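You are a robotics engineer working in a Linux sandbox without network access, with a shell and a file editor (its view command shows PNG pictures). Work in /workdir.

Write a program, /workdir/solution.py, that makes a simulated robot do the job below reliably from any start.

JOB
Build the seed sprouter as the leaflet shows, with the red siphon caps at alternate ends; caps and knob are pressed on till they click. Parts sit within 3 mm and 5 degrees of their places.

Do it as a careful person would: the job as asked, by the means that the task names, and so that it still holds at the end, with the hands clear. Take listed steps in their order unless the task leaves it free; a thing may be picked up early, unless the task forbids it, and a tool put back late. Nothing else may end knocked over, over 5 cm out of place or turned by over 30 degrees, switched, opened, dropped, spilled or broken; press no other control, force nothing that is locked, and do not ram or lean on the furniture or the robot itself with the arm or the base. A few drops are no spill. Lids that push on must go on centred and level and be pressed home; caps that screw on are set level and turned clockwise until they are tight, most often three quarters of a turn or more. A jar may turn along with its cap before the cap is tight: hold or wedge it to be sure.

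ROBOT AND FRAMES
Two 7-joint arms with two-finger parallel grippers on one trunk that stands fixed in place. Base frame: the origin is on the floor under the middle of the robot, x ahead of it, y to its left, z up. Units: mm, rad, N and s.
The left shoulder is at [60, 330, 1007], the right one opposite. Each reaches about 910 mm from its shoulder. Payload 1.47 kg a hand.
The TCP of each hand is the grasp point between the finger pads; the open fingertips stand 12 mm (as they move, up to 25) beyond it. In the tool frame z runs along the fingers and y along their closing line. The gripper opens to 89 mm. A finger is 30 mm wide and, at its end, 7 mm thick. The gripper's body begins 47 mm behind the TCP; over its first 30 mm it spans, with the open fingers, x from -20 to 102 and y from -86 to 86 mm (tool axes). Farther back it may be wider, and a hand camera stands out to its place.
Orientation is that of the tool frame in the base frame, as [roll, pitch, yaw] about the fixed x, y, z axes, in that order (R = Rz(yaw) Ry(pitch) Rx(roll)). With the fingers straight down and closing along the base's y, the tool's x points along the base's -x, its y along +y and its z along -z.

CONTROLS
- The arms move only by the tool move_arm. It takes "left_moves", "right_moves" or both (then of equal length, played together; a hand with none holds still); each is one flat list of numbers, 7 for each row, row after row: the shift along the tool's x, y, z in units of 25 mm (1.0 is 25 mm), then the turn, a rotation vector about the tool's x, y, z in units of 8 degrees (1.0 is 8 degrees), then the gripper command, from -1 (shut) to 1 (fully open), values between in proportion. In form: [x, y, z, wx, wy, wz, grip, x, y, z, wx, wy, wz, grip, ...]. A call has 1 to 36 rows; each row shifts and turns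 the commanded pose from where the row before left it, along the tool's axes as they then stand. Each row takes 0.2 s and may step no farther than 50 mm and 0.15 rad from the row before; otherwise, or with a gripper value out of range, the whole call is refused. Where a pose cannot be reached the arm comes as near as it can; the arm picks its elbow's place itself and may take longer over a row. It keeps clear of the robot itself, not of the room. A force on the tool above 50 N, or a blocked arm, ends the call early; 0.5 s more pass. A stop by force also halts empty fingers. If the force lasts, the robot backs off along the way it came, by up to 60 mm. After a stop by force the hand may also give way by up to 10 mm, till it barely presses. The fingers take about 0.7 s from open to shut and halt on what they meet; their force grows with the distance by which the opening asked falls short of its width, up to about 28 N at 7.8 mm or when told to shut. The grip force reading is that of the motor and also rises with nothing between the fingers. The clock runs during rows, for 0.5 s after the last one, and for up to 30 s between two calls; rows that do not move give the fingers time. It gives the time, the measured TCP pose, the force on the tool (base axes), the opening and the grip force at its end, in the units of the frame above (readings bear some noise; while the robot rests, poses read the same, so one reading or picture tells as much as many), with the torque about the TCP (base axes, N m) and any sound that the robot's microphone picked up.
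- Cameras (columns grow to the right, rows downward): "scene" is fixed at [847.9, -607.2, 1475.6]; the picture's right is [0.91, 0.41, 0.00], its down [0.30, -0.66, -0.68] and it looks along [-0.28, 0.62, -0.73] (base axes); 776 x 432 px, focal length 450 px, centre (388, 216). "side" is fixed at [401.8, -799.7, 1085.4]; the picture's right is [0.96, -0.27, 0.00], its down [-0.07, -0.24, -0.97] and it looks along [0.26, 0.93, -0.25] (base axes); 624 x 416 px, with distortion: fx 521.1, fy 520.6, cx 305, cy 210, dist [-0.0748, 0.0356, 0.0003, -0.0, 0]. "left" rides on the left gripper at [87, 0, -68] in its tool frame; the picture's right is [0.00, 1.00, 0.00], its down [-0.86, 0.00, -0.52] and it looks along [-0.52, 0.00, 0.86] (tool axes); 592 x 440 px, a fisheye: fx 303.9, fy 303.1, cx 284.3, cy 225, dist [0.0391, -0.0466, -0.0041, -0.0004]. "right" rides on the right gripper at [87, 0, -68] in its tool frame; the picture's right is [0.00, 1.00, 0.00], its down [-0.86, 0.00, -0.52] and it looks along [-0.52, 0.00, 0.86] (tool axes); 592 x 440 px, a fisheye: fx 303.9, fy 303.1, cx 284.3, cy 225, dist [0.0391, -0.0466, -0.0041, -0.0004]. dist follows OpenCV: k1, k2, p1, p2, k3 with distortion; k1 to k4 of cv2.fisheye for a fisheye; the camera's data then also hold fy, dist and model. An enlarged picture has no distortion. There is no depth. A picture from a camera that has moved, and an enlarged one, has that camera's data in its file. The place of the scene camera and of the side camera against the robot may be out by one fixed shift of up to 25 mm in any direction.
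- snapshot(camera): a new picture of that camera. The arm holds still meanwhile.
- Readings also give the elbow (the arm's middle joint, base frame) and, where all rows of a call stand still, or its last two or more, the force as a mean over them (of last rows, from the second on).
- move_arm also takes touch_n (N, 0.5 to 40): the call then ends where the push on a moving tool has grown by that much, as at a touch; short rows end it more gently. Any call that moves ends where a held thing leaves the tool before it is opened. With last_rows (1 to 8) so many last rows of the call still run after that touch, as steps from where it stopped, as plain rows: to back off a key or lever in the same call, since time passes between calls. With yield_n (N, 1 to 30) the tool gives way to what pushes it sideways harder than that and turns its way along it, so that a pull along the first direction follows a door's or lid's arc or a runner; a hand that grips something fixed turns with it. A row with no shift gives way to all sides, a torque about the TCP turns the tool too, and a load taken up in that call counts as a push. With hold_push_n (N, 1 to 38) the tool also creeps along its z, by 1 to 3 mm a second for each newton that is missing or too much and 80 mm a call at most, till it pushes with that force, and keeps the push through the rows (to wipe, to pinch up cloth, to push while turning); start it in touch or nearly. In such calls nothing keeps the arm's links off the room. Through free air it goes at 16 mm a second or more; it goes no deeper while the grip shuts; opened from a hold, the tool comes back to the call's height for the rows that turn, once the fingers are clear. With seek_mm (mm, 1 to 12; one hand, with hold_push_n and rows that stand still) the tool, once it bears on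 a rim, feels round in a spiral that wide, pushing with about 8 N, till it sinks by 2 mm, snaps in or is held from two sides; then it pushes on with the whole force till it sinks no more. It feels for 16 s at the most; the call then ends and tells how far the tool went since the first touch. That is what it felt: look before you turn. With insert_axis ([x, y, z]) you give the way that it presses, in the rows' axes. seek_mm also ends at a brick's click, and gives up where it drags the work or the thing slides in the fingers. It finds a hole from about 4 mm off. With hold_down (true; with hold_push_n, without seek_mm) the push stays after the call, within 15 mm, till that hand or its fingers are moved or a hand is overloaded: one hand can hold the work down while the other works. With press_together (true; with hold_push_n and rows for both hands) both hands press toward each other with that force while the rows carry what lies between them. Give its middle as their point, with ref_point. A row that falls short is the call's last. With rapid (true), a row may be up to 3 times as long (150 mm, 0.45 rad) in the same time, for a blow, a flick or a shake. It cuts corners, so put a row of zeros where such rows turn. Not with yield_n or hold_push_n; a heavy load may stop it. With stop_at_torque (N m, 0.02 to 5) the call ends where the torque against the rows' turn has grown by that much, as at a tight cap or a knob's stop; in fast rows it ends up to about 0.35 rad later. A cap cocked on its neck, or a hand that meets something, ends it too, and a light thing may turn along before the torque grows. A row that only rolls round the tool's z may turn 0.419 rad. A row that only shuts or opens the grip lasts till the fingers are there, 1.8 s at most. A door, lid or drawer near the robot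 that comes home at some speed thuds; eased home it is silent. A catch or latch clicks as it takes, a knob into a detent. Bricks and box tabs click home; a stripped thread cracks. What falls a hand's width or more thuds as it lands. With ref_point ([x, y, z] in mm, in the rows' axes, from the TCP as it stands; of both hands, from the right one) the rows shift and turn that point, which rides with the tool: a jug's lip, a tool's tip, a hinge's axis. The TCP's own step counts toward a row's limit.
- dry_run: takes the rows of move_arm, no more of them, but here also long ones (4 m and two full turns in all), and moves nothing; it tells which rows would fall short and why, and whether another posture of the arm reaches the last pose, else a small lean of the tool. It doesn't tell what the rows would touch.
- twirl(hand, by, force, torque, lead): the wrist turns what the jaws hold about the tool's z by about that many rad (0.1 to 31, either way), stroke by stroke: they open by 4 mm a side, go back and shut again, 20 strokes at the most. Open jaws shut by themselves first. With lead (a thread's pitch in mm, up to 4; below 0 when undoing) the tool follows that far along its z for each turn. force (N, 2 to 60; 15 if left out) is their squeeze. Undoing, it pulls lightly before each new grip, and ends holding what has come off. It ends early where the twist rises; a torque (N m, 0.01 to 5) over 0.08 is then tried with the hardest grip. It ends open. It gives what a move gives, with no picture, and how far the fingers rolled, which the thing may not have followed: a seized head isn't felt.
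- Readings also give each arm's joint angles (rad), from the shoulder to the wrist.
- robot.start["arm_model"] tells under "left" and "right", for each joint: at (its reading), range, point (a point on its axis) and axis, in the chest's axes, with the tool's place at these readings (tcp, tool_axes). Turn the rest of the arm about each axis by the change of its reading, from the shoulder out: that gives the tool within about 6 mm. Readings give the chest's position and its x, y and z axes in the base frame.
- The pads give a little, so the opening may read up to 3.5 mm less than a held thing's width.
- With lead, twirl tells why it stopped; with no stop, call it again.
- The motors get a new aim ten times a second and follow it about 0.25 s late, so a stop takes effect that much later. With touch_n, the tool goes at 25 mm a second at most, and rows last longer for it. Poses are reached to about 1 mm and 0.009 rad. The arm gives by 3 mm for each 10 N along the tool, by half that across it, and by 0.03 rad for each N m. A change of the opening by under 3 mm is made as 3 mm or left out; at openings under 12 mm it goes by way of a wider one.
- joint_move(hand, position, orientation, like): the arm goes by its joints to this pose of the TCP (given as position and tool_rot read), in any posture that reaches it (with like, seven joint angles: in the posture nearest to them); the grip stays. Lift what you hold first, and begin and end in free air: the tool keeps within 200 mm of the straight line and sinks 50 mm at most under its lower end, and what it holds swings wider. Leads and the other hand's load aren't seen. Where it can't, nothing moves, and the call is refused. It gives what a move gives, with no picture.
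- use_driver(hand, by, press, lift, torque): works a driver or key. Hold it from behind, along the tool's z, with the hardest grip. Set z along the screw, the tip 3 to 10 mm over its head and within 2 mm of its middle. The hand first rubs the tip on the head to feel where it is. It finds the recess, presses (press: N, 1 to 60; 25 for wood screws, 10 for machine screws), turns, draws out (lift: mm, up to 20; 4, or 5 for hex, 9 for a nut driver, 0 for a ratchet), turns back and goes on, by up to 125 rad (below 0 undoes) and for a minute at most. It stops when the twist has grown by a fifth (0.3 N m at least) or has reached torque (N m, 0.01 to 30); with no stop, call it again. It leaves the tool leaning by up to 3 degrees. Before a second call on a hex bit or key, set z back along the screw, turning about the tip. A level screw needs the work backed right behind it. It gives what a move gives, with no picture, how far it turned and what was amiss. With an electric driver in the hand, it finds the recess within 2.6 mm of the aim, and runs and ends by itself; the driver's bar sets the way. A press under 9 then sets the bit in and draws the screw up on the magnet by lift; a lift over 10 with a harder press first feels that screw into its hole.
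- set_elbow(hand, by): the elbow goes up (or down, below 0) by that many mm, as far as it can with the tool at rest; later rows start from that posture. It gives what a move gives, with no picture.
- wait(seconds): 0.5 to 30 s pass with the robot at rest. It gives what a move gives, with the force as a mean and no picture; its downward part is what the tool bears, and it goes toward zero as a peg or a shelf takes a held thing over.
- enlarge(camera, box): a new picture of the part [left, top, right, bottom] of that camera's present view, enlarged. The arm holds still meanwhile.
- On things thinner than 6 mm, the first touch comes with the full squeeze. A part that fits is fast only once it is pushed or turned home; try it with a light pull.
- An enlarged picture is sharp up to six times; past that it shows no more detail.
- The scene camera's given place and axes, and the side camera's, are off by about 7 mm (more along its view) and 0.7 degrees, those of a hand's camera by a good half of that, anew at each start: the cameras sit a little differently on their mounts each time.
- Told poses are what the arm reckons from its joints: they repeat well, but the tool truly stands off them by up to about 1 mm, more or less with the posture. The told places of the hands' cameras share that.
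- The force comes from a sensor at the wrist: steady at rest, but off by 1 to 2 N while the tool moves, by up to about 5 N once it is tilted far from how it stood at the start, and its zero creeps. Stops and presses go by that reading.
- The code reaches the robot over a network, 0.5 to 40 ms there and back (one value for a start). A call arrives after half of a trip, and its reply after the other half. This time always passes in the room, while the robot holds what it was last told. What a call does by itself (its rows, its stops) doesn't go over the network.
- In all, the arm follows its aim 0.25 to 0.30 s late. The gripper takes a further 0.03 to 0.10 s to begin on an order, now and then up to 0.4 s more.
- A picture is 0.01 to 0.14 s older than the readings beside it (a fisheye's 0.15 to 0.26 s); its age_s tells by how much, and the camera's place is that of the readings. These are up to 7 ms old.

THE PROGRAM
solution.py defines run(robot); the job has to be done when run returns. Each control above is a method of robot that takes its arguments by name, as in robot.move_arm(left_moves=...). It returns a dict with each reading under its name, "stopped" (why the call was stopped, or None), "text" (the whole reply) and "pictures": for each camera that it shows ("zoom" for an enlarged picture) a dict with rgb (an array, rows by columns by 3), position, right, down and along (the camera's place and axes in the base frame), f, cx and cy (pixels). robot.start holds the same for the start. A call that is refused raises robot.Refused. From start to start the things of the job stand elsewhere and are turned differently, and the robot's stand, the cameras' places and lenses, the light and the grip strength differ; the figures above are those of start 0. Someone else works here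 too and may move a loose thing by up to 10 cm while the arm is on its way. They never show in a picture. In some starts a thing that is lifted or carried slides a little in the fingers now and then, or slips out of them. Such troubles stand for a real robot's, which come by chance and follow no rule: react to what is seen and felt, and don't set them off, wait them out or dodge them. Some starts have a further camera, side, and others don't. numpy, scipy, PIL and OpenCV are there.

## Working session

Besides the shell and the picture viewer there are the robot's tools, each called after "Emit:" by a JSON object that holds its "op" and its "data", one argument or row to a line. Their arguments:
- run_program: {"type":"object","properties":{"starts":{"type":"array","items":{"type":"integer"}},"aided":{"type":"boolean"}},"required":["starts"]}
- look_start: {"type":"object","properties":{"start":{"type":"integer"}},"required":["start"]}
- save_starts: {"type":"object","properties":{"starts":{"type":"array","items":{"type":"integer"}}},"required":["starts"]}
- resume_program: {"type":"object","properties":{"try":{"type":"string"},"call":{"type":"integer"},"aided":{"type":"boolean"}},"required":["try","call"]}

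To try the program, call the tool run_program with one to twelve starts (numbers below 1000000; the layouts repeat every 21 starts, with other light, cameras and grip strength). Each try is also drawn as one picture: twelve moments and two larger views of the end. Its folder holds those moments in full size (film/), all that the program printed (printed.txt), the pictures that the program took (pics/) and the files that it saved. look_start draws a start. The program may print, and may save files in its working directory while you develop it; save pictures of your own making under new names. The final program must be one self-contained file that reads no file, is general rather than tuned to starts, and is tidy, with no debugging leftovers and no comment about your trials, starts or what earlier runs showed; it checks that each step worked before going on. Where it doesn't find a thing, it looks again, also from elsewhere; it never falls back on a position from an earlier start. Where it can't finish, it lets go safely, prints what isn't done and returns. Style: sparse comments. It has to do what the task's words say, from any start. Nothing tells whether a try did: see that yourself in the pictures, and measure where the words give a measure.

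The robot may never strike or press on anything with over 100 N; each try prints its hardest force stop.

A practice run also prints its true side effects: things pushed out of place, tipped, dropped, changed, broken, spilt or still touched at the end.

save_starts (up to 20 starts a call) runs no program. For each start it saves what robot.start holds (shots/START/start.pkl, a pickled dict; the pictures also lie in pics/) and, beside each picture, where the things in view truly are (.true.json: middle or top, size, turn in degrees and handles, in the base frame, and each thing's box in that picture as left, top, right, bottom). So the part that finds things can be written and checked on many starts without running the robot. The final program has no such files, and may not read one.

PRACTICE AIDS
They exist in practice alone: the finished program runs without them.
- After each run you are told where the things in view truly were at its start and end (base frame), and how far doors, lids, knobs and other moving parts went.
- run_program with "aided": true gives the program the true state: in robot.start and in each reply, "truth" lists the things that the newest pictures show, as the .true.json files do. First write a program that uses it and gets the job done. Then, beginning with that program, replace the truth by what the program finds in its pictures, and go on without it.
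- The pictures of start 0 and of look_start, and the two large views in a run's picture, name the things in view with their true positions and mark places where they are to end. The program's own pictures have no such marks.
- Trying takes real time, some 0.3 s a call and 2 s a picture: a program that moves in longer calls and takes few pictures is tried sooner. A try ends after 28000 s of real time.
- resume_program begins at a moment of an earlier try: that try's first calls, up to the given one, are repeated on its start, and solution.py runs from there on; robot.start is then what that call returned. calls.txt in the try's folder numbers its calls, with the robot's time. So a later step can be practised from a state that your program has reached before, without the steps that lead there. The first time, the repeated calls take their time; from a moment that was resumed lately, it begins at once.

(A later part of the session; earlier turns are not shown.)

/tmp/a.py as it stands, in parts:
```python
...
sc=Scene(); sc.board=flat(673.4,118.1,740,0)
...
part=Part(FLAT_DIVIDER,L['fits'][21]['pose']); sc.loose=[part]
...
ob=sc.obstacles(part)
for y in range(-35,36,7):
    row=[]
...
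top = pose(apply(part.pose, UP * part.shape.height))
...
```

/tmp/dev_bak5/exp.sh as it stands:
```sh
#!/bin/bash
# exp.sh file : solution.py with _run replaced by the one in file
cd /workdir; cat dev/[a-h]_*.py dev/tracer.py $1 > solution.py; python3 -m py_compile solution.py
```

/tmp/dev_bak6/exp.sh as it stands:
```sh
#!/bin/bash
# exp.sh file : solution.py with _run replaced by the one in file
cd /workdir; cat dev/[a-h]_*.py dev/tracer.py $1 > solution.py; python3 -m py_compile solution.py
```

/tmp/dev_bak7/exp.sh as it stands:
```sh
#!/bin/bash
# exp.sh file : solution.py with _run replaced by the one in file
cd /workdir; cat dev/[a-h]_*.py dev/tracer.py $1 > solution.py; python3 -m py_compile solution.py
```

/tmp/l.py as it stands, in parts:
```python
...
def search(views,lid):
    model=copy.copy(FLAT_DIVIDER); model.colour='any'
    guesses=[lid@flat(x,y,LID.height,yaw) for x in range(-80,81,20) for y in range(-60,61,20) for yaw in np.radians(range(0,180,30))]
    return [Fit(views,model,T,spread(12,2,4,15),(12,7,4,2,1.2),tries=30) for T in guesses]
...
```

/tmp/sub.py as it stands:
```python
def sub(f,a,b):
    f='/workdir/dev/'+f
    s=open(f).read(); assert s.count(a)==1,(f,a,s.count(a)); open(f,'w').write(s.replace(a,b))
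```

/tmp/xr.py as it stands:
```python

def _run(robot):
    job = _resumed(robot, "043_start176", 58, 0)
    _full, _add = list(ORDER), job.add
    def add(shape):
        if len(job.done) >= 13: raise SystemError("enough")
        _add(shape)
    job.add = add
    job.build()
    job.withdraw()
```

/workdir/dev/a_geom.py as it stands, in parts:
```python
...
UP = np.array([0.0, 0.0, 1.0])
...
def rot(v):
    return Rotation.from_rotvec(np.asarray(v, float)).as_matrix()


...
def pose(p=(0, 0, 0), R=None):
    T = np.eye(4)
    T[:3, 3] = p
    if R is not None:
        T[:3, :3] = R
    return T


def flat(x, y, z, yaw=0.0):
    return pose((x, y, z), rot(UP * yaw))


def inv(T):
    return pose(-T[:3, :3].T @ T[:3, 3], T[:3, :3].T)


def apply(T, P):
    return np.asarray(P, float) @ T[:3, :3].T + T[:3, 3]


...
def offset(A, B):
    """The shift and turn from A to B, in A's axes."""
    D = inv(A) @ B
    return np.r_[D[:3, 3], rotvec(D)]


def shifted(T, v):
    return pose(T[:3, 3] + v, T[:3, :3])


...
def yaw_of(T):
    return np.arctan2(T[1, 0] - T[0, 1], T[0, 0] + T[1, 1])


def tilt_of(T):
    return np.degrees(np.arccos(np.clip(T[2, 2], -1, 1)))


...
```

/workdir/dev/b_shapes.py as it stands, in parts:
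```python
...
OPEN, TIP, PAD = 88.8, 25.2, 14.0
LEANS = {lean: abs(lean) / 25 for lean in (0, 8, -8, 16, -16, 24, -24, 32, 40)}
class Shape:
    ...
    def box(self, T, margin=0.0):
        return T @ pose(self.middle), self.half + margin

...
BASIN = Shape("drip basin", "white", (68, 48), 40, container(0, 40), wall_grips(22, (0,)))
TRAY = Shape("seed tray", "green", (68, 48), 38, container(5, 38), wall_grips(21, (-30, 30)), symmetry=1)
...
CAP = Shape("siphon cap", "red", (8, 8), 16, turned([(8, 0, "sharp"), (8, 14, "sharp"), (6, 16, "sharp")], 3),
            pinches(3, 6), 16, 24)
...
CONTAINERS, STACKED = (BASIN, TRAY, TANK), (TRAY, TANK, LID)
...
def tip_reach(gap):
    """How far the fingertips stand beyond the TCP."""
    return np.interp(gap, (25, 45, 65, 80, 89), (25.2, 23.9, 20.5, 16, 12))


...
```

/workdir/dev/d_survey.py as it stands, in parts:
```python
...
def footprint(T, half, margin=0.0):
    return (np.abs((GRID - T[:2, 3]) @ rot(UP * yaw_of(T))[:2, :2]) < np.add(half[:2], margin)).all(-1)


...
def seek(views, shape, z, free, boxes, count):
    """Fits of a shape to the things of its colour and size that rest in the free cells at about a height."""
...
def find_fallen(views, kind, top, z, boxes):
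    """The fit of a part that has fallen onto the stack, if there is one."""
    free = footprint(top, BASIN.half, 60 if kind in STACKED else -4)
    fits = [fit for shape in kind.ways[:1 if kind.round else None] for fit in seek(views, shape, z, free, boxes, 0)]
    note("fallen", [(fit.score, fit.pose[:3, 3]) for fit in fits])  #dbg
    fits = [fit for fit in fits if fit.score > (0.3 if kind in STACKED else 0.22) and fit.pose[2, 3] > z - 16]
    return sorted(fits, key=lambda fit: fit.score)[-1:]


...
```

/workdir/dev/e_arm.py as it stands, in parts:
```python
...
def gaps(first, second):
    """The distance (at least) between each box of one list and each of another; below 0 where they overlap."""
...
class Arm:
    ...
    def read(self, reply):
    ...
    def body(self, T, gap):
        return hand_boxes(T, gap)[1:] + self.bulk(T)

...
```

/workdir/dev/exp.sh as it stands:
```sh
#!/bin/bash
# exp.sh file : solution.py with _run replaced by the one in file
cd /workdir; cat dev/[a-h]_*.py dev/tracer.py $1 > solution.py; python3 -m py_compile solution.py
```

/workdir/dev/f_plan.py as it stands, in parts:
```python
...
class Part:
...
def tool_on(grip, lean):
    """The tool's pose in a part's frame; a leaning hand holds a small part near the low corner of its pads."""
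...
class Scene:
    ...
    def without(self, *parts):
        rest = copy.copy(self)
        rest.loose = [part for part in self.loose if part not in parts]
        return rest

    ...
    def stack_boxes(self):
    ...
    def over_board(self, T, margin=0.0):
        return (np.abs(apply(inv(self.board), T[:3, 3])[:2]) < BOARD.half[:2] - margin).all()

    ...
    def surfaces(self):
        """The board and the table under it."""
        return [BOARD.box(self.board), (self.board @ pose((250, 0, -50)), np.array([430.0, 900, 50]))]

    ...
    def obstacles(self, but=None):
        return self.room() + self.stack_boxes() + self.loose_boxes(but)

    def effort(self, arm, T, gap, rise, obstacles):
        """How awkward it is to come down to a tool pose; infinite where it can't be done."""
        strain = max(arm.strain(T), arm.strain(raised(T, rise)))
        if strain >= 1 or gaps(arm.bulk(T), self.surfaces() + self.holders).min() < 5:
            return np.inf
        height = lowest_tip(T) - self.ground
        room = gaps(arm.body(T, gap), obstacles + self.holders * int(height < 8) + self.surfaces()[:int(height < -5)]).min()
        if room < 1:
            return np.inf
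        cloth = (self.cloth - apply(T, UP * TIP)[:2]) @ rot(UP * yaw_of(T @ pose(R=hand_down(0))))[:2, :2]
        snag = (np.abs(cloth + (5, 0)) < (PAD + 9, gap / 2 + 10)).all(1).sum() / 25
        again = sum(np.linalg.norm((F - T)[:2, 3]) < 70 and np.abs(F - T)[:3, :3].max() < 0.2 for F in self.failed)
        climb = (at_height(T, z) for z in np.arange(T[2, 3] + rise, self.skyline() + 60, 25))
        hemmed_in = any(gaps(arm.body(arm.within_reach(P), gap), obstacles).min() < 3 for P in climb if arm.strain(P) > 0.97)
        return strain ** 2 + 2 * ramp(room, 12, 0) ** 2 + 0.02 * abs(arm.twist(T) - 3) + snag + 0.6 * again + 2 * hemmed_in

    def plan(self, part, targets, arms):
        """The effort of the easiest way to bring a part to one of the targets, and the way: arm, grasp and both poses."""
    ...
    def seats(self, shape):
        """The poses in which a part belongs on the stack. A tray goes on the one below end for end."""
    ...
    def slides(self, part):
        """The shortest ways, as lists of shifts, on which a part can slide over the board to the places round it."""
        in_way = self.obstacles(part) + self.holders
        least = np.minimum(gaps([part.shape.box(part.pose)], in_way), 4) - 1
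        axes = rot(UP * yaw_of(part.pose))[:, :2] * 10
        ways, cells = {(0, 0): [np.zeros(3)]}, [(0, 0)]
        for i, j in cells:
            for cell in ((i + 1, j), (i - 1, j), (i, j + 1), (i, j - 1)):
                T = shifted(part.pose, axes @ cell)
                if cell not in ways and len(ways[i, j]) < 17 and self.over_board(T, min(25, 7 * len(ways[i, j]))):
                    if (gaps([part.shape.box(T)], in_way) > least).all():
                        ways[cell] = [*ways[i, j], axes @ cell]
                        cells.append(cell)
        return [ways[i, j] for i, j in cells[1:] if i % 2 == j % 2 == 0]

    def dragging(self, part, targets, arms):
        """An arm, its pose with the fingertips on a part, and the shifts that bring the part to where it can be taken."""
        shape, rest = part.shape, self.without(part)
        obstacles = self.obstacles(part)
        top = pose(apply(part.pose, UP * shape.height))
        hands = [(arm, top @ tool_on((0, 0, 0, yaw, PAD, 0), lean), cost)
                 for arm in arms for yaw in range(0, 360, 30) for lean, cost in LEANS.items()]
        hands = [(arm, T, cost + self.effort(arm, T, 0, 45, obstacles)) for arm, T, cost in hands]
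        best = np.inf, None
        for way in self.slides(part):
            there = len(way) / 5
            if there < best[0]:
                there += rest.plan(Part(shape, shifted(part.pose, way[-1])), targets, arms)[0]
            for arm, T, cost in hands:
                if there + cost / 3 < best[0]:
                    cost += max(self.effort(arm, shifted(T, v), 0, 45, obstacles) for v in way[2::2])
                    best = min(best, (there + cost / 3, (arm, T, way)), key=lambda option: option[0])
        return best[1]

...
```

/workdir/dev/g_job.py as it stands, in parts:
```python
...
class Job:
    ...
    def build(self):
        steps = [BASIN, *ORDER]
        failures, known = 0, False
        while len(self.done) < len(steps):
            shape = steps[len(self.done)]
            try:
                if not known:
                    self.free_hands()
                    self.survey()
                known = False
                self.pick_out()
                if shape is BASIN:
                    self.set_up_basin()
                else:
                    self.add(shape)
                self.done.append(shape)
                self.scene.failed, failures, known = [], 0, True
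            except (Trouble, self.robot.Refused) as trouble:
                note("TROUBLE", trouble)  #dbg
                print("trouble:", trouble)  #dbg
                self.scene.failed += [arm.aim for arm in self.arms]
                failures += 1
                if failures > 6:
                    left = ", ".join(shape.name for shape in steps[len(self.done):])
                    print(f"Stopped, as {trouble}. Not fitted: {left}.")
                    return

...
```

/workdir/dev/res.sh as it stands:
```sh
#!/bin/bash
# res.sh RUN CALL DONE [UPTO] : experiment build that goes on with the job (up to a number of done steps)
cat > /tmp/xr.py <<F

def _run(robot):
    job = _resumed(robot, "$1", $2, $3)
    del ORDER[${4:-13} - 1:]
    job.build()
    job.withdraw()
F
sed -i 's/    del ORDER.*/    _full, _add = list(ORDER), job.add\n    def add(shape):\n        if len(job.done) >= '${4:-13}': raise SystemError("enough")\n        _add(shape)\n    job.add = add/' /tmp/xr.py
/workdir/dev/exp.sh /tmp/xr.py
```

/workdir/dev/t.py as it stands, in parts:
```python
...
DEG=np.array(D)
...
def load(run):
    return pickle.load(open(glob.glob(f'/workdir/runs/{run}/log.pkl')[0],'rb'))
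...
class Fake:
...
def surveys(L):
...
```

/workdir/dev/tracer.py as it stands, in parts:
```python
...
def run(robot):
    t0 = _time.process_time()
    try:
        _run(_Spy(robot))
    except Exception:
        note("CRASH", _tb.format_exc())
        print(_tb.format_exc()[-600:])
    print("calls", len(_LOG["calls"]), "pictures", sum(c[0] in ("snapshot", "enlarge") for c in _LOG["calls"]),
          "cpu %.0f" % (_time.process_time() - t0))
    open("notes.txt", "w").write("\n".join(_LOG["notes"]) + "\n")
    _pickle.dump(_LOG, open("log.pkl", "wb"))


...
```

```bash
cd /workdir; cp -r dev /tmp/dev_bak8; python3 - <<'E'
exec(open('/tmp/sub.py').read())
sub('f_plan.py','''        room = gaps(arm.body(T, gap), obstacles + self.holders * int(height < 8) + self.surfaces()[:int(height < -5)]).min()
        if room < 1:
            return np.inf
''','''        room = gaps(arm.body(T, gap), obstacles + self.holders * int(height < 8) + self.surfaces()[:int(height < -5)]).min()
        jaws = T @ pose(UP * (tip_reach(gap) - 20)), np.array([PAD, gap / 2, 20])
        if room < 1 or gaps([jaws], obstacles).min() < 0:
            return np.inf
''')
sub('f_plan.py','''        least = np.minimum(gaps([part.shape.box(part.pose)], in_way), 4) - 1
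        axes = rot(UP * yaw_of(part.pose))[:, :2] * 10
        ways, cells = {(0, 0): [np.zeros(3)]}, [(0, 0)]
        for i, j in cells:
            for cell in ((i + 1, j), (i - 1, j), (i, j + 1), (i, j - 1)):
                T = shifted(part.pose, axes @ cell)
                if cell not in ways and len(ways[i, j]) < 17 and self.over_board(T, min(25, 7 * len(ways[i, j]))):
                    if (gaps([part.shape.box(T)], in_way) > least).all():
                        ways[cell] = [*ways[i, j], axes @ cell]
                        cells.append(cell)
        return [ways[i, j] for i, j in cells[1:] if i % 2 == j % 2 == 0]
''','''        apart = gaps([part.shape.box(part.pose)], in_way)
        found = []
        for guide in (part.pose, in_way[np.argmin(apart)][0]):
            axes = rot(UP * yaw_of(guide))[:, :2] * 10
            ways, cells = {(0, 0): [np.zeros(3)]}, [(0, 0)]
            for i, j in cells:
                for cell in ((i + 1, j), (i - 1, j), (i, j + 1), (i, j - 1)):
                    T = shifted(part.pose, axes @ cell)
                    if cell not in ways and len(ways[i, j]) < 17 and self.over_board(T, min(25, 7 * len(ways[i, j]))):
                        if (gaps([part.shape.box(T)], in_way) > np.minimum(apart, 4) - 1).all():
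                            ways[cell] = [*ways[i, j], axes @ cell]
                            cells.append(cell)
            found += [ways[i, j] for i, j in cells[1:] if i % 2 == j % 2 == 0]
        return sorted(found, key=len)
''')
sub('d_survey.py','''    """The fit of a part that has fallen onto the stack, if there is one."""
    free = footprint(top, BASIN.half, 60 if kind in STACKED else -4)
    fits = [fit for shape in kind.ways[:1 if kind.round else None] for fit in seek(views, shape, z, free, boxes, 0)]
''','''    """The fit of a part that has fallen onto the stack, if there is one."""
    free = footprint(top, BASIN.half, 60 if kind in STACKED else -4)
    fits = [fit for shape in kind.ways[:1 if kind.round else None] for fit in seek(views, shape, z, free, boxes, 0)]
    if kind is CAP:
        fits += seek(views, CAP, top[2, 3] + TRAY.height, footprint(top, TRAY.half, 6) & ~free, boxes, 0)
''')
E
sed -n 80,110p dev/t.py; cat dev/survey_test.py | head -40
python3 - <<'E'
import re
s=open('/tmp/a.py').read()
s=s[:s.index('for y in range(-35')]+'''
import time; t=time.time()
a,T,way=sc.dragging(part,[],arms); print(a.name,T[:3,3],T[:3,2],way,time.time()-t)
'''
open('/tmp/a.py','w').write(s)
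E
python3 /tmp/a.py
```

```text
            V=[]; truth={}; eyes=[]
            for k in range(int(w[0])-1,prev-1,-1):
                if C[k][0]=='snapshot':
                    h=C[k][1]['camera']; at(k,h)
                    if arms[h].tcp[2,3]<985 or arms[h].gap<80: break
                    if any(np.linalg.norm(arms[h].tcp[:3,3]-e)<5 for e in eyes): continue
                    eyes.append(arms[h].tcp[:3,3]); V.append(arms[h].look())
                    for t in C[k][2].get('truth',[]): truth[t['name'],tuple(t['centre'])]=t
            out.append((int(w[0]),V[::-1],list(truth.values()))); prev=int(w[0])
    return arms,out
exec(open('/workdir/dev/t.py').read())
import time
def tp(t):
    return np.array(t['centre'])
runs=sorted(sum([glob.glob('/workdir/runs/'+a) for a in sys.argv[2:]],[]))
for run in runs[int(sys.argv[1])::2]:
    L=pickle.load(open(run+'/log.pkl','rb'))
    arms,S=surveys(L)
    done=set()
    for j,(k,V,truth) in enumerate(S):
        if j==0:
            first=[v for v in V]; B=find_board(V[:2])
        else:
            if len(V)<5: continue
        b=[t for t in truth if t['name']=='drip basin']
        st=[t for t in truth if t['name'] in NM and j and b and np.linalg.norm(tp(t)[:2]-tp(b[0])[:2])<60 and abs(b[0]['centre'][0]-580)<25]
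        key=len(st),tuple(sorted(tuple(t['centre']) for t in truth if t['name'] in NM and t not in st))
        if key in done: continue
        done.add(key)
        box=None
        if st:
            top=max(t['foot_top_z'][1] for t in st); box=(flat(*b[0]['centre'][:2],(756+top)/2,np.radians(b[0]['yaw'])),np.array([68,48,(top-756)/2]))
        loose=[t for t in truth if t['name'] in NM and t not in st]
        wanted=Counter(NM[t['name']] for t in loose)
        t0=time.time(); F=find_parts(V,B,find_cloth(V,B),wanted,box); bad=[]; worst=0
        for t in loose:
            sh=NM[t['name']]
            e=[np.linalg.norm((apply(f.pose,f.shape.middle)-t['centre'])[:2]) for f in F if f.shape.kind is sh]
            if not e or min(e)>6 or np.argmin(e)>=wanted[sh]: bad.append('%s %s tilt %d: %s'%(sh.name,t['centre'],t['tilt'],np.round(e)))
            else: worst=max(worst,min(e))
        extra=[(f.shape.name,f.shape.kind.ways.index(f.shape),f.pose[:3,3].round().tolist(),round(f.score,2)) for f in F if min([np.linalg.norm((apply(f.pose,f.shape.middle)-t['centre'])[:2]) for t in loose if NM[t['name']] is f.shape.kind]+[99])>8]
        print(run[-11:],k,'worst %.1f'%worst,'%.0fs'%(time.time()-t0),bad,'extra',extra,flush=True)
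143 check seed tray 0.76 149 [0.3 -0.0 -0.2 -0.2 -0.2 -0.1] <18> -1.583220321236693
[ 40.74   4.43  22.49  -4.41 -30.34 157.45] 21.708746765257086
left [581.08  37.07 842.27] [ 0.  0. -1.] [array([0., 0., 0.]), array([ 0.12, 10.  ,  0.  ]), array([ 0.25, 20.  ,  0.  ])] 0.19396591186523438
```

```bash
cd /workdir; cat > /tmp/b.py <<'E'
exec(open('/workdir/dev/t.py').read())
import re
for run in sorted(glob.glob('/workdir/runs/049_*'))+sorted(glob.glob('/workdir/runs/041_*')):
    L=pickle.load(open(run+'/log.pkl','rb'))
    if not any('TROUBLE' in n and 'cap' in n for n in L['notes']): continue
    arms,S=surveys(L)
    seen=0
    for k,V,truth in S[1:]:
        tr=[n for n in L['notes'] if 'TROUBLE' in n and int(n.split()[0])<=k]
        if not tr or 'cap' not in tr[-1] or len(V)<5 or seen>1: continue
        fs=[n for n in L['notes'] if n.startswith('%d find_stack'%k)]
        if not fs: continue
        seen+=1
        xyz=np.array(re.search(r'\[(.*)\]',fs[-1]).group(1).split(),float)
        f=[f for f in L['fits'] if f['line'].split()[1] in('check','stack') and f['shape']=='seed tray' and f['call']<k][-1]
        sc=Scene(); sc.top=flat(*xyz,yaw_of(f['pose'])); sc.stack=[BASIN]+[TRAY]*int(round((xyz[2]-758)/33)); sc.divided=True
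        F=find_fallen(V,CAP,sc.top,sc.seats(CAP)[0][2,3],sc.stack_boxes()[1:])
        print(run[-12:],k,[(round(f.score,2),f.pose[:3,3].round()) for f in F],[(t['centre'],t['tilt']) for t in truth if t['name']=='siphon cap' and t['centre'][2]>790],flush=True)
E
python3 /tmp/b.py
```

```text
049_start178 253 [] [([581.0, -34.0, 805.0], 0)]
049_start178 286 [] [([581.0, -34.0, 805.0], 0)]
049_start179 162 [(np.float64(0.34), array([613., -87., 799.]))] [([613.0, -88.0, 805.0], 0)]
049_start179 196 [(np.float64(0.33), array([611., -87., 799.]))] [([611.0, -88.0, 805.0], 0)]
049_start181 221 [] [([578.0, 46.0, 805.0], 0)]
049_start181 252 [] [([578.0, 46.0, 805.0], 0)]
049_start183 181 [] []
049_start183 221 [(np.float64(0.53), array([616.,  41., 830.]))] [([617.0, 40.0, 837.0], 0)]
049_start184 359 [] [([581.0, -70.0, 805.0], 0), ([580.0, 18.0, 838.0], 0)]
049_start185 158 [] []
049_start185 190 [] []
049_start186 297 [] [([578.0, 35.0, 805.0], 0)]
049_start190 146 [] []
041_start168 162 [] []
041_start175 127 [] []
041_start182 127 [] []
```

```bash
cd /workdir; dev/res.sh 049_start179 146 3 4; tail -12 solution.py
```

```text
    scene.holders = [(flat(*t["centre"][:2], 760, np.radians(t["yaw"])), np.array([6.0, 38, 4])) for t in firsts.values()]
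    return job

def _run(robot):
    job = _resumed(robot, "049_start179", 146, 3)
    _full, _add = list(ORDER), job.add
    def add(shape):
        if len(job.done) >= 4: raise SystemError("enough")
        _add(shape)
    job.add = add
    job.build()
    job.withdraw()
```

Emit:
{"op": "resume_program", "data": {
  "try": "049_start179",
  "call": 146,
  "aided": true
}}

```text
start 179: the program ran to its end; ended at 757 s after 168 calls; force stops 0; side effects: none; picture: runs/050_start179/film.png
truly, at the start (base frame, mm): drip basin middle [649.0, 225.0, 776.0], turned 1.0 degrees; seed tray middle [740.0, 388.0, 775.0], turned -90.0 degrees; divider middle [734.0, -50.0, 768.0], turned -90.0 degrees; seed tray middle [577.0, 361.0, 775.0], turned 92.0 degrees; divider middle [734.0, -95.0, 768.0], turned -90.0 degrees; seed tray middle [808.0, 562.0, 775.0], turned -105.0 degrees; divider middle [734.0, -140.0, 768.0], turned -90.0 degrees; water tank middle [596.0, 574.0, 775.0], turned 151.0 degrees; sprouter lid middle [734.0, 52.0, 765.0], turned -90.0 degrees; siphon cap middle [555.0, 175.0, 764.0], turned -99.0 degrees; siphon cap middle [636.0, 28.0, 764.0], turned 90.0 degrees; siphon cap middle [569.0, 12.0, 764.0], turned 150.0 degrees; lid knob middle [568.0, -55.0, 767.0], turned 34.0 degrees; sprouter board middle [674.0, 220.0, 752.0], turned -90.0 degrees; checked napkin middle [720.0, -292.0, 761.0], its own corners [[727.0, -247.0, 741.0], [617.0, -270.0, 742.0], [745.0, -300.0, 780.0], [809.0, -346.0, 741.0]], 27% lying open
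truly, at the end (base frame, mm): drip basin middle [578.0, -100.0, 776.0], turned -90.0 degrees; seed tray middle [740.0, 388.0, 775.0], turned -90.0 degrees; divider middle [734.0, -50.0, 768.0], turned -90.0 degrees; seed tray middle [578.0, -100.0, 810.0], turned 90.0 degrees; divider middle [578.0, -101.0, 809.0], turned -90.0 degrees; seed tray middle [808.0, 562.0, 775.0], turned -105.0 degrees; divider middle [734.0, -140.0, 768.0], turned -90.0 degrees; water tank middle [596.0, 574.0, 775.0], turned 151.0 degrees; sprouter lid middle [734.0, 52.0, 765.0], turned -90.0 degrees; siphon cap middle [555.0, 175.0, 764.0], turned -99.0 degrees; siphon cap middle [636.0, 28.0, 764.0], turned 90.0 degrees; siphon cap middle [613.0, -88.0, 805.0], turned 164.0 degrees; lid knob middle [589.0, 99.0, 767.0], turned 33.0 degrees; sprouter board middle [674.0, 220.0, 752.0], turned -90.0 degrees
truly, parts that move: door lever turns from 0 (shut) to 40 (open) degrees: -0 at the start, -0 to -0 on the way, -0 at the end
trouble: no grasp serves for the siphon cap
trouble: no grasp serves for the siphon cap
trouble: no grasp serves for the siphon cap
trouble: no grasp serves for the siphon cap
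trouble: no grasp serves for the siphon cap
trouble: no grasp serves for the siphon cap
trouble: no grasp serves for the siphon cap
Stopped, as no grasp serves for the siphon cap. Not fitted: siphon cap, seed tray, divider, siphon cap, seed tray, divider, siphon cap, water tank, lid, knob.
calls 168 pictures 68 cpu 238
```

```bash
cd /workdir; grep -v ' move ' runs/050_start179/notes.txt | head -9 | cut -c1-200; cat > /tmp/a.py <<'E'
exec(open('/workdir/dev/t.py').read())
L=load('050_start179')
r=Fake(L); arms=[Arm(r,h) for h in('right','left')]
sc=Scene(); sc.board=flat(674,219.3,740,0)
sc.top=flat(577,-99.4,791.5,np.pi/2); sc.stack=[BASIN,TRAY]; sc.divided=True
part=Part(CAP,L['fits'][0]['pose']); sc.loose=[part]
print(offset(sc.top,part.pose)*DEG, tilt_of(part.pose))
ob=sc.obstacles(part)
print(gaps([part.shape.box(part.pose)], ob).round(1))
W=sc.slides(part); print(len(W),[ (inv(sc.top)[:3,:3]@w[-1]).round() for w in W])
top = pose(apply(part.pose, UP * part.shape.height))
print(sorted((round(gaps(arms[0].body(top @ tool_on((0, 0, 0, yaw, PAD, 0), lean), 0), ob).min(),1),yaw,lean) for yaw in range(0,360,30) for lean in LEANS)[-8:])
for w in W:
    T=shifted(part.pose,w[-1])
    print((inv(sc.top)[:3,:3]@w[-1]).round(),sc.without(part).plan(Part(part.shape,T),sc.seats(CAP),arms)[0])
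E
python3 /tmp/a.py
```

```text
3 unwind right [-0.7 -0.3 -0.1 -0.2 -0.1 -0.2] [0.0 0.0 0.0 0.0 0.0 0.0 0.0] None
6 fingers left 0.87 [-2.5 2.9 -1.8 -0.2 -0.0 0.2]
11 fingers right 0.83 [-1.7 0.6 8.7 0.1 -0.0 -0.3]
25 find_stack 0.50 [577.3 -99.5 792.1]
25 fallen ((0.31 [612.4 -87.6 799.5]))
25 survey [673.6 220.2 737.9] ((knob [589.0 99.0 758.0] 0.78) (seed tray [740.0 387.0 755.0] 0.60) (lid [733.0 52.0 759.0] 0.58) (seed tray [808.0 561.0 754.0] 0.57) (siphon cap [555.0 175.0 758.0] 0.
29 sides 2.82 [36.6 15.7] 11.79
29 refit siphon cap 0 0.62 28 [612.6 -88.0 798.7] [0.2 -0.4 -0.8 -0.1 0.3 -0.0] <0>
31 refit siphon cap 0 0.62 28 [612.6 -87.9 798.5] [0.0 0.1 -0.2 0.2 0.0 -0.0] <1>
[ 11.41 -35.6    7.21  -0.09   0.08 -89.97] 0.10934847843849936
[[228.  334.7 929.3   7.2  68.4  45.6   1.4  72.6   1.9]]
22 [array([-0., 20.,  0.]), array([20.,  0.,  0.]), array([20.,  0.,  0.]), array([ 0., 20.,  0.]), array([-0., 40.,  0.]), array([20., 20.,  0.]), array([40.,  0.,  0.]), array([40.,  0.,  0.]), array([20., 20.,  0.]), array([ 0., 40.,  0.]), array([-0., 60.,  0.]), array([20., 40.,  0.]), array([40., 20.,  0.]), array([40., 20.,  0.]), array([20., 40.,  0.]), array([ 0., 60.,  0.]), array([20., 60.,  0.]), array([40., 40.,  0.]), array([40., 40.,  0.]), array([20., 60.,  0.]), array([40., 60.,  0.]), array([40., 60.,  0.])]
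[(np.float64(-0.5), 0, 8), (np.float64(-0.5), 0, 24), (np.float64(-0.5), 180, -24), (np.float64(-0.5), 180, -8), (np.float64(-0.4), 0, 16), (np.float64(-0.4), 150, -16), (np.float64(-0.4), 180, -16), (np.float64(-0.4), 330, 16)]
[-0. 20.  0.] 2.7221321294272407
[20.  0.  0.] 2.4434241151004827
[20.  0.  0.] 2.443422901478178
[ 0. 20.  0.] 2.722130656502842
[-0. 40.  0.] 2.2202939342291095
[20. 20.  0.] 1.8944124228499166
[40.  0.  0.] inf
[40.  0.  0.] inf
[20. 20.  0.] 1.8910935604717112
[ 0. 40.  0.] 2.2146767902044875
[-0. 60.  0.] inf
[20. 40.  0.] 0.6811907701432928
[40. 20.  0.] 2.541253444760527
[40. 20.  0.] 2.5446980584290704
[20. 40.  0.] 0.6811916129974516
[ 0. 60.  0.] inf
[20. 60.  0.] 1.9016937385492265
[40. 40.  0.] 1.4448209513115293
[40. 40.  0.] 1.44791966968711
[20. 60.  0.] 1.8917266667553658
[40. 60.  0.] inf
[40. 60.  0.] inf
```

```bash
cd /workdir; python3 - <<'E'
exec(open('/tmp/sub.py').read())
sub('f_plan.py','''        top = pose(apply(part.pose, UP * shape.height))
        hands = [(arm, top @ tool_on((0, 0, 0, yaw, PAD, 0), lean), cost)
                 for arm in arms for yaw in range(0, 360, 30) for lean, cost in LEANS.items()]
''','''        top = pose(apply(part.pose, UP * shape.height))
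        spots = (0, 0), *itertools.product((-3, 3), repeat=2)
        hands = [(arm, top @ tool_on((x, y, 0, yaw, PAD, 0), lean), cost + abs(x) / 4)
                 for arm in arms for x, y in spots for yaw in range(0, 360, 30) for lean, cost in LEANS.items()]
''')
E
cat >> /tmp/a.py <<'E'
import time; t=time.time()
a,T,way=sc.dragging(part,sc.seats(CAP),arms); print(a.name,T[:3,3],T[:3,2],way,time.time()-t)
E
python3 /tmp/a.py | tail -1; dev/res.sh 049_start179 146 3 4
```

```text
right [603.96 -81.7  842.79] [-0.24  0.14 -0.96] [array([0., 0., 0.]), array([ 0., 10.,  0.]), array([ 0., 20.,  0.]), array([-10.,  20.,   0.]), array([-20.,  20.,   0.]), array([-30.,  20.,   0.]), array([-40.,  20.,   0.])] 8.935027122497559
```

Emit:
{"op": "resume_program", "data": {
  "try": "049_start179",
  "call": 146,
  "aided": true
}}

```text
start 179: the program ran to its end; ended at 835 s after 252 calls; force stops 0; side effects: none; picture: runs/051_start179/film.png
truly, at the start (base frame, mm): drip basin middle [649.0, 225.0, 776.0], turned 1.0 degrees; seed tray middle [740.0, 388.0, 775.0], turned -90.0 degrees; divider middle [734.0, -50.0, 768.0], turned -90.0 degrees; seed tray middle [577.0, 361.0, 775.0], turned 92.0 degrees; divider middle [734.0, -95.0, 768.0], turned -90.0 degrees; seed tray middle [808.0, 562.0, 775.0], turned -105.0 degrees; divider middle [734.0, -140.0, 768.0], turned -90.0 degrees; water tank middle [596.0, 574.0, 775.0], turned 151.0 degrees; sprouter lid middle [734.0, 52.0, 765.0], turned -90.0 degrees; siphon cap middle [555.0, 175.0, 764.0], turned -99.0 degrees; siphon cap middle [636.0, 28.0, 764.0], turned 90.0 degrees; siphon cap middle [569.0, 12.0, 764.0], turned 150.0 degrees; lid knob middle [568.0, -55.0, 767.0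], turned 34.0 degrees; sprouter board middle [674.0, 220.0, 752.0], turned -90.0 degrees; checked napkin middle [720.0, -292.0, 761.0], its own corners [[727.0, -247.0, 741.0], [617.0, -270.0, 742.0], [745.0, -300.0, 780.0], [809.0, -346.0, 741.0]], 27% lying open
truly, at the end (base frame, mm): drip basin middle [577.0, -99.0, 776.0], turned -90.0 degrees; seed tray middle [740.0, 388.0, 775.0], turned -90.0 degrees; divider middle [734.0, -50.0, 768.0], turned -90.0 degrees; seed tray middle [576.0, -99.0, 810.0], turned 90.0 degrees; divider middle [577.0, -99.0, 809.0], turned -90.0 degrees; seed tray middle [808.0, 562.0, 775.0], turned -105.0 degrees; divider middle [734.0, -140.0, 768.0], turned -90.0 degrees; water tank middle [596.0, 574.0, 775.0], turned 151.0 degrees; sprouter lid middle [734.0, 52.0, 765.0], turned -90.0 degrees; siphon cap middle [555.0, 175.0, 764.0], turned -99.0 degrees; siphon cap middle [636.0, 28.0, 764.0], turned 90.0 degrees; siphon cap middle [576.0, -55.0, 805.0], turned -148.0 degrees; lid knob middle [589.0, 99.0, 767.0], turned 33.0 degrees; checked napkin middle [720.0, -292.0, 761.0], its own corners [[727.0, -247.0, 741.0], [617.0, -270.0, 742.0], [745.0, -300.0, 780.0], [809.0, -346.0, 741.0]], 27% lying open; sprouter board middle [674.0, 220.0, 752.0], turned -90.0 degrees
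truly, parts that move: door lever turns from 0 (shut) to 40 (open) degrees: -0 at the start, -0 to -0 on the way, -0 at the end
trouble: the right arm fell short
trouble: the right arm fell short
trouble: the siphon cap is not where it was seen
trouble: the right arm fell short
trouble: the fingers missed the siphon cap
Traceback (most recent call last):
  File "solution.py", line 1862, in run
    _run(_Spy(robot))
    ~~~~^^^^^^^^^^^^^
  File "solution.py", line 1903, in _run
    job.build()
    ~~~~~~~~~^^
  File "solution.py", line 1782, in build
    self.add(shape)
    ~~~~~~~~^^^^^^^
  File "solution.py", line 1900, in add
    if len(job.done) >= 4: raise SystemError("enough")
                           ^^^^^^^^^^^^^^^^^^^^^^^^^^^
SystemError: enough

calls 252 pictures 72 cpu 123
```

```bash
cd /workdir; awk '$1>30' runs/051_start179/notes.txt | grep -n -B3 -A1 'STRAYED' | cut -c1-240 | head -24;  grep -v ' move ' runs/051_start179/notes.txt | awk '$1>30' | grep -v 'survey\|sides\|unwind\|find_stack' | cut -c1-170
```

```text
4-33 move right [604.0 -81.6 867.9] [0.6 0.1 0.5 0.0 0.1 -0.0] [0.1 0.1 0.1] 0.00  {}
5-34 move right [604.0 -81.6 832.9] [-0.3 -0.1 0.1 0.0 0.2 -0.0] [0.1 -0.1 0.4] 0.00 stopped in row 16 (right hand): the force on the tool changed by as mu {touch_n: 3.00}
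6-35 move right [564.1 -61.4 840.5] [-0.4 0.4 13.6 0.1 0.2 -0.0] [-0.1 0.0 -0.3] 0.00  {hold_push_n: 5}
7:35 STRAYED
8-35 TROUBLE the right arm fell short
--
31-60 move right [601.1 -74.8 863.8] [0.3 0.9 0.8 0.1 -0.3 0.1] [-0.1 -0.2 0.1] 0.00  {}
32-61 move right [601.1 -74.8 828.8] [0.2 0.7 -0.0 0.1 -0.3 0.1] [-0.4 -0.3 0.7] 0.00 stopped in row 14 (right hand): the force on the tool changed by as mu {touch_n: 3.00}
33-62 move right [574.1 -66.6 839.8] [-0.9 1.2 15.5 0.1 -0.3 0.1] [-0.3 -0.1 0.0] 0.00  {hold_push_n: 5}
34:62 STRAYED
35-62 TROUBLE the right arm fell short
--
90-119 move right [606.8 -66.0 865.5] [-0.2 -0.7 2.0 0.6 0.2 -0.3] [-0.4 0.1 0.1] 0.00  {}
91-120 move right [606.8 -66.0 830.5] [-0.3 -1.2 0.0 0.6 0.2 -0.3] [-0.4 0.1 0.4] 0.00 stopped in row 16 (right hand): the force on the tool changed by as mu {touch_n: 3.00}
92-121 move right [566.8 -66.0 837.1] [-0.5 -1.2 9.5 0.6 0.2 -0.3] [-0.2 0.1 0.2] 0.00  {hold_push_n: 5}
93:121 STRAYED
94-121 TROUBLE the right arm fell short
31 refit siphon cap 0 0.63 28 [612.7 -87.9 798.8] [0.1 -0.1 -0.1 0.0 -0.0 0.0] <1>
31 drag right [604.0 -81.6 842.9] [-0.2 0.1 -1.0] ([0.0 0.0 0.0] [0.0 10.0 0.0] [0.1 20.0 0.0] [-9.9 20.0 0.0] [-19.9 20.1 0.0] [-29.9 20.1 0.0] [-39.9 20.2 0.0])
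35 STRAYED
35 TROUBLE the right arm fell short
51 fallen ((0.28 [611.4 -71.4 800.1]))
56 refit siphon cap 2 0.56 24 [611.2 -71.7 797.5] [-0.2 -0.3 -2.6 1.9 -0.4 117.7] <2>
58 refit siphon cap 2 0.55 24 [610.6 -71.8 794.7] [0.1 0.5 -2.8 -0.6 1.4 0.4] <3>
58 drag right [601.1 -74.8 838.8] [-0.3 0.0 -1.0] ([0.0 0.0 0.0] [-4.7 8.8 0.0] [-9.4 17.6 0.0] [-18.2 12.9 0.0] [-27.1 8.2 0.0])
62 STRAYED
62 TROUBLE the right arm fell short
78 fallen ((0.31 [609.8 -72.7 800.6]))
82 refit siphon cap 2 0.52 25 [610.3 -72.6 798.4] [0.5 0.1 -2.3 0.4 -0.1 112.4] <4>
84 refit siphon cap 2 0.53 25 [609.7 -72.8 796.6] [-0.0 0.6 -1.8 -0.2 0.5 0.3] <5>
84 drag right [606.8 -75.9 837.8] [0.0 0.0 -1.0] ([0.0 0.0 0.0] [-3.8 9.2 0.0] [-7.7 18.5 0.0] [-16.9 14.6 0.0] [-26.1 10.8 0.0])
93 refit siphon cap 1 0.00 22 [583.6 -62.1 796.6] [0.0 0.0 0.0 -0.1 0.0 -112.6] <6>
93 TROUBLE the siphon cap is not where it was seen
110 fallen ((0.31 [608.6 -69.0 800.4]))
114 refit siphon cap 2 0.37 12 [609.7 -69.5 798.5] [1.0 -0.5 -1.9 0.2 -0.2 106.5] <7>
116 refit siphon cap 2 0.47 27 [608.5 -69.5 796.9] [0.3 1.1 -1.6 -0.3 -0.0 2.4] <8>
116 drag right [605.5 -66.5 838.1] [0.0 0.0 -1.0] ([0.0 0.0 0.0] [-10.0 -0.0 0.0] [-20.0 -0.0 0.0] [-30.0 -0.0 0.0] [-40.0 -0.0 0.0])
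121 STRAYED
121 TROUBLE the right arm fell short
138 fallen ((0.35 [600.4 -72.9 800.9]))
142 refit siphon cap 2 0.63 23 [600.3 -73.2 797.8] [-0.1 -0.3 -3.1 0.7 0.5 101.7] <9>
144 refit siphon cap 2 0.61 22 [600.8 -72.6 797.5] [0.5 -0.5 -0.4 -0.6 0.0 0.0] <10>
144 drag left [600.8 -72.6 838.7] [0.0 0.0 -1.0] ([0.0 0.0 0.0] [-10.0 0.0 0.0] [-20.0 0.0 0.0])
153 refit siphon cap 0 0.39 34 [590.6 -74.8 796.7] [-4.1 -9.2 -0.8 -0.0 -0.3 -101.7] <11>
153 take siphon cap left 0.16 [590.6 -74.8 824.9]
155 refit siphon cap 0 0.39 32 [590.8 -71.5 793.5] [0.1 3.3 -3.2 -0.3 -0.1 0.0] <12>
158 felt 14.58 808.05 [-1.1 0.6 0.8]
160 gripped 0.00 [-0.5 0.5 2.2] [-0.6 -0.1 -1.2 0.2 0.3 -0.2]
161 TROUBLE the fingers missed the siphon cap
178 fallen ((0.39 [599.9 -77.2 799.9]))
182 refit siphon cap 2 0.47 30 [600.7 -76.2 798.8] [0.8 1.0 -1.1 0.9 -1.1 89.4] <13>
184 refit siphon cap 2 0.65 23 [600.4 -76.2 797.6] [-0.1 0.3 -1.3 -0.2 1.3 0.2] <14>
184 drag right [600.4 -76.2 838.8] [0.0 0.0 -1.0] ([0.0 0.0 0.0] [-10.0 0.1 0.0] [-20.0 0.2 0.0])
194 refit siphon cap 0 0.50 32 [591.6 -76.3 796.0] [-0.2 -11.2 -1.6 0.2 0.1 -89.5] <15>
194 take siphon cap left 0.20 [591.7 -76.3 824.2]
196 refit siphon cap 0 0.38 30 [591.0 -75.1 794.8] [-0.6 1.2 -1.2 0.0 -0.4 -0.0] <16>
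199 felt 2.42 797.20 [-0.3 0.9 0.7]
201 gripped 16.00 [-0.4 0.7 0.0] [0.6 0.3 0.2 0.3 -0.2 -0.2]
204 load siphon cap 0.36 14.94 31 16.00 [-0.1 0.1 0.1 0.2 -0.8 0.0] <17>
204 load siphon cap 0.57 24.70 29 16.00 [2.1 -0.2 -3.4 -0.2 6.0 0.1] <18>
204 SLID
206 put [619.2 210.2 757.3] [-0.1 0.6 0.4]
210 refit siphon cap 2 0.75 27 [618.1 210.0 756.2] [-1.1 -0.2 2.0 1.8 -0.6 164.3] <19>
210 take siphon cap right 47.00 [607.4 212.9 784.6]
213 refit siphon cap 2 0.74 24 [618.1 210.5 755.9] [0.1 -0.5 -0.3 0.2 1.0 0.1] <20>
216 felt 0.71 756.63 [-0.9 0.5 1.6]
217 gripped 16.00 [-1.1 0.3 1.3] [-0.7 -0.1 0.5 0.1 0.0 0.4]
221 put [626.3 179.9 766.8] [-0.4 0.5 1.1]
227 refit siphon cap 0 0.59 33 [614.6 179.4 756.7] [-3.9 -0.5 2.5 -0.1 -0.0 0.0] <21>
227 take siphon cap left 0.05 [622.8 174.6 784.9]
229 refit siphon cap 0 0.63 34 [614.3 179.0 756.2] [-0.2 -0.4 -0.4 -0.1 -0.0 -0.0] <22>
232 felt -0.05 756.18 [-0.7 0.6 0.6]
232 refit siphon cap 0 0.64 34 [614.4 178.9 756.4] [0.1 -0.1 0.2 0.0 0.0 -0.0] <23>
234 gripped 16.00 [-0.4 0.4 -0.2] [0.3 0.4 0.4 -0.2 0.5 0.1]
237 stack seed tray 0.75 135 [577.0 -99.0 791.9] [-0.0 -0.6 0.9 -0.0 0.0 0.4] <24>
238 load siphon cap 0.64 34.28 31 16.00 [0.3 -0.1 -0.1 0.1 0.1 0.1] <25>
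238 load siphon cap 0.66 35.50 31 16.00 [0.6 -0.1 -0.4 0.2 0.2 0.1] <26>
242 touch siphon cap [0.2 -0.4 0.4] [-0.4 0.4 0.6]
247 HEARD snap
248 pressed siphon cap True [-0.5 -0.3 -0.8] [0.9 0.2 0.2]
252 check siphon cap 0.54 34 [-0.1 -0.9 -0.7 -0.1 0.2 -0.0] <27>
252 CRASH Traceback (most recent call last):
  File "solution.py", line 1862, in run
    _run(_Spy(robot))
    ~~~~^^^^^^^^^^^^^
  File "solution.py", line 1903, in _run
    job.build()
    ~~~~~~~~~^^
  File "solution.py", line 1782, in build
    self.add(shape)
    ~~~~~~~~^^^^^^^
  File "solution.py", line 1900, in add
    if len(job.done) >= 4: raise SystemError("enough")
                           ^^^^^^^^^^^^^^^^^^^^^^^^^^^
SystemError: enough
```

```bash
cd /workdir; python3 - <<'E'
exec(open('/tmp/sub.py').read())
sub('g_job.py','if failures > 6:','if failures > 8:')
E
sed -i 's/raise SystemError("enough")/raise SystemExit/' dev/res.sh; sed -i 's/    except Exception:/    except SystemExit:\n        print("enough")\n    except Exception:/' dev/tracer.py; dev/res.sh 049_start191 155 2 3
```

```text
(no output)
```

Emit:
{"op": "resume_program", "data": {
  "try": "049_start191",
  "call": 155,
  "aided": true
}}

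```text
start 191: the program ran to its end; ended at 890 s after 230 calls; force stops 0; side effects: none; picture: runs/052_start191/film.png
truly, at the start (base frame, mm): drip basin middle [695.0, 117.0, 776.0], turned -27.0 degrees; seed tray middle [740.0, 288.0, 775.0], turned -90.0 degrees; divider middle [734.0, -150.0, 768.0], turned -90.0 degrees; seed tray middle [610.0, 288.0, 775.0], turned -90.0 degrees; divider middle [734.0, -195.0, 768.0], turned -90.0 degrees; seed tray middle [835.0, 488.0, 773.0], turned -136.0 degrees; divider middle [734.0, -240.0, 768.0], turned -90.0 degrees; water tank middle [562.0, 460.0, 775.0], turned 99.0 degrees; sprouter lid middle [734.0, -48.0, 765.0], turned -90.0 degrees; siphon cap middle [646.0, -57.0, 764.0], turned 14.0 degrees; siphon cap middle [550.0, -79.0, 764.0], turned -37.0 degrees; siphon cap middle [636.0, -105.0, 764.0], turned 11.0 degrees; lid knob middle [760.0, -287.0, 767.0], turned -174.0 degrees; sprouter board middle [674.0, 120.0, 752.0], turned -90.0 degrees; checked napkin middle [720.0, -392.0, 761.0], its own corners [[727.0, -347.0, 741.0], [617.0, -370.0, 742.0], [745.0, -400.0, 780.0], [809.0, -446.0, 741.0]], 27% lying open
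truly, at the end (base frame, mm): drip basin middle [579.0, 78.0, 776.0], turned 89.0 degrees; seed tray middle [740.0, 288.0, 775.0], turned -90.0 degrees; divider middle [581.0, 55.0, 798.0], turned -124.0 degrees; seed tray middle [579.0, 78.0, 810.0], turned -90.0 degrees; divider middle [734.0, -195.0, 768.0], turned -90.0 degrees; seed tray middle [836.0, 488.0, 773.0], turned -136.0 degrees; divider middle [734.0, -240.0, 768.0], turned -90.0 degrees; water tank middle [562.0, 460.0, 775.0], turned 99.0 degrees; sprouter lid middle [734.0, -48.0, 765.0], turned -90.0 degrees; siphon cap middle [646.0, -57.0, 764.0], turned 14.0 degrees; siphon cap middle [550.0, -79.0, 764.0], turned -37.0 degrees; siphon cap middle [636.0, -105.0, 764.0], turned 11.0 degrees; lid knob middle [760.0, -287.0, 767.0], turned -174.0 degrees; door lever middle [389.0, 772.0, 1021.0], turned to -0.0 degrees (shut 0.0, open 40.0)
truly, parts that move: door lever turns from 0 (shut) to 40 (open) degrees: -0 at the start, -0 to -0 on the way, -0 at the end
trouble: no grasp serves for the divider
trouble: no grasp serves for the divider
trouble: no grasp serves for the divider
trouble: no grasp serves for the divider
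trouble: no grasp serves for the divider
trouble: no grasp serves for the divider
trouble: no grasp serves for the divider
trouble: no grasp serves for the divider
trouble: no grasp serves for the divider
Stopped, as no grasp serves for the divider. Not fitted: divider, siphon cap, seed tray, divider, siphon cap, seed tray, divider, siphon cap, water tank, lid, knob.
calls 230 pictures 88 cpu 196
```

```bash
cd /workdir; grep -v ' move ' runs/052_start191/notes.txt | awk '$1>20' | grep -v 'survey\|sides\|unwind\|find_stack' | cut -c1-170 | head -50; dev/res.sh 049_start183 195 3 4
```

```text
24 fallen ((0.27 [580.9 33.7 801.3]) (0.56 [581.9 36.8 814.9]))
27 on lid 0.36
30 refit divider 1 0.73 39 [582.1 36.8 814.2] [-0.0 0.0 -0.8 -0.3 0.8 -0.2] <0>
30 drag left [581.1 37.1 842.2] [0.0 0.0 -1.0] ([0.0 0.0 0.0] [0.1 10.0 0.0] [0.3 20.0 0.0])
38 refit divider 1 0.71 35 [581.7 54.9 797.0] [-2.4 6.4 -15.9 20.8 -4.9 -16.9] <1>
41 refit divider 1 0.60 44 [581.3 54.4 797.6] [-0.5 0.1 0.7 -0.3 -1.1 -0.1] <2>
41 TROUBLE no grasp serves for the divider
58 fallen ((0.25 [580.5 67.5 799.4]) (0.59 [581.3 54.4 799.3]))
61 on lid 0.37
64 refit divider 1 0.82 30 [581.2 54.5 796.7] [-0.0 0.1 -2.6 -1.2 2.7 0.8] <3>
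64 TROUBLE no grasp serves for the divider
81 fallen ((0.27 [586.4 62.1 799.5]) (0.57 [581.3 53.7 799.3]))
84 on lid 0.37
87 refit divider 1 0.82 29 [581.4 54.5 796.9] [0.6 0.3 -2.4 -1.1 3.0 0.7] <4>
87 TROUBLE no grasp serves for the divider
104 fallen ((0.26 [586.8 62.2 799.4]) (0.57 [581.3 53.9 799.2]))
107 on lid 0.36
110 refit divider 1 0.82 30 [581.2 54.6 796.6] [0.4 0.4 -2.6 -1.0 2.6 0.7] <5>
110 TROUBLE no grasp serves for the divider
127 fallen ((0.25 [580.9 67.0 799.4]) (0.58 [581.4 54.1 799.1]))
130 on lid 0.36
133 refit divider 1 0.82 30 [581.0 54.9 796.6] [0.2 0.7 -2.5 -1.3 2.8 0.9] <6>
133 TROUBLE no grasp serves for the divider
150 fallen ((0.26 [585.7 61.5 799.0]) (0.57 [581.2 54.3 799.4]))
154 on lid 0.37
157 refit divider 1 0.82 30 [581.0 54.5 797.0] [-0.1 0.3 -2.4 -1.1 2.4 0.4] <7>
157 TROUBLE no grasp serves for the divider
174 fallen ((0.26 [587.0 62.7 799.6]) (0.58 [581.7 54.2 799.3]))
177 on lid 0.36
180 refit divider 1 0.82 30 [581.1 54.1 797.1] [-0.5 0.3 -2.2 -1.2 2.7 0.6] <8>
180 TROUBLE no grasp serves for the divider
197 fallen ((0.27 [587.3 62.7 799.6]) (0.57 [581.8 54.2 798.9]))
200 on lid 0.36
203 refit divider 1 0.82 30 [581.2 54.7 796.9] [-0.1 0.7 -2.0 -1.5 2.8 0.9] <9>
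203 TROUBLE no grasp serves for the divider
220 fallen ((0.26 [587.5 62.6 800.1]) (0.58 [581.6 54.3 799.4]))
224 on lid 0.37
227 refit divider 1 0.82 30 [581.4 54.5 796.9] [-0.0 0.2 -2.5 -1.2 2.8 0.7] <10>
227 TROUBLE no grasp serves for the divider
```

Emit:
{"op": "resume_program", "data": {
  "try": "049_start183",
  "call": 195,
  "aided": true
}}

```text
start 183: the program ran to its end; ended at 450 s after 54 calls; force stops 0; side effects: none; picture: runs/053_start183/film.png
truly, at the start (base frame, mm): drip basin middle [729.0, 220.0, 776.0], turned -90.0 degrees; seed tray middle [740.0, 388.0, 775.0], turned -90.0 degrees; divider middle [734.0, -50.0, 768.0], turned -90.0 degrees; seed tray middle [577.0, 211.0, 775.0], turned 6.0 degrees; divider middle [734.0, -95.0, 768.0], turned -90.0 degrees; seed tray middle [782.0, 540.0, 775.0], turned 175.0 degrees; divider middle [734.0, -140.0, 768.0], turned -90.0 degrees; water tank middle [594.0, 648.0, 772.0], turned -64.0 degrees; sprouter lid middle [734.0, 52.0, 765.0], turned -90.0 degrees; siphon cap middle [570.0, 96.0, 764.0], turned -173.0 degrees; siphon cap middle [583.0, 23.0, 764.0], turned 79.0 degrees; siphon cap middle [560.0, -38.0, 764.0], turned 93.0 degrees; lid knob middle [563.0, -174.0, 767.0], turned -28.0 degrees; checked napkin middle [720.0, -292.0, 761.0], its own corners [[727.0, -247.0, 741.0], [617.0, -270.0, 742.0], [745.0, -300.0, 780.0], [809.0, -346.0, 741.0]], 27% lying open; sprouter board middle [674.0, 220.0, 752.0], turned -90.0 degrees
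truly, at the end (base frame, mm): drip basin middle [580.0, -28.0, 776.0], turned -90.0 degrees; seed tray middle [740.0, 388.0, 775.0], turned -90.0 degrees; divider middle [581.0, -27.0, 809.0], turned -90.0 degrees; seed tray middle [580.0, -28.0, 810.0], turned -90.0 degrees; divider middle [734.0, -95.0, 768.0], turned -90.0 degrees; seed tray middle [782.0, 540.0, 775.0], turned 175.0 degrees; divider middle [734.0, -140.0, 768.0], turned -90.0 degrees; water tank middle [594.0, 648.0, 772.0], turned -64.0 degrees; sprouter lid middle [734.0, 52.0, 765.0], turned -90.0 degrees; siphon cap middle [581.0, -72.0, 805.0], turned -146.0 degrees; siphon cap middle [610.0, 381.0, 764.0], turned 125.0 degrees; siphon cap middle [590.0, 321.0, 764.0], turned 77.0 degrees; lid knob middle [563.0, -174.0, 767.0], turned -28.0 degrees; checked napkin middle [720.0, -292.0, 761.0], its own corners [[727.0, -247.0, 741.0], [617.0, -270.0, 742.0], [745.0, -300.0, 780.0], [809.0, -346.0, 741.0]], 27% lying open; sprouter board middle [674.0, 220.0, 752.0], turned -90.0 degrees; spinner leaflet middle [721.0, -107.0, 529.0], turned -90.0 degrees
truly, parts that move: door lever turns from 0 (shut) to 40 (open) degrees: -0 at the start, -0 to -0 on the way, -0 at the end
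enough
calls 54 pictures 17 cpu 18
```

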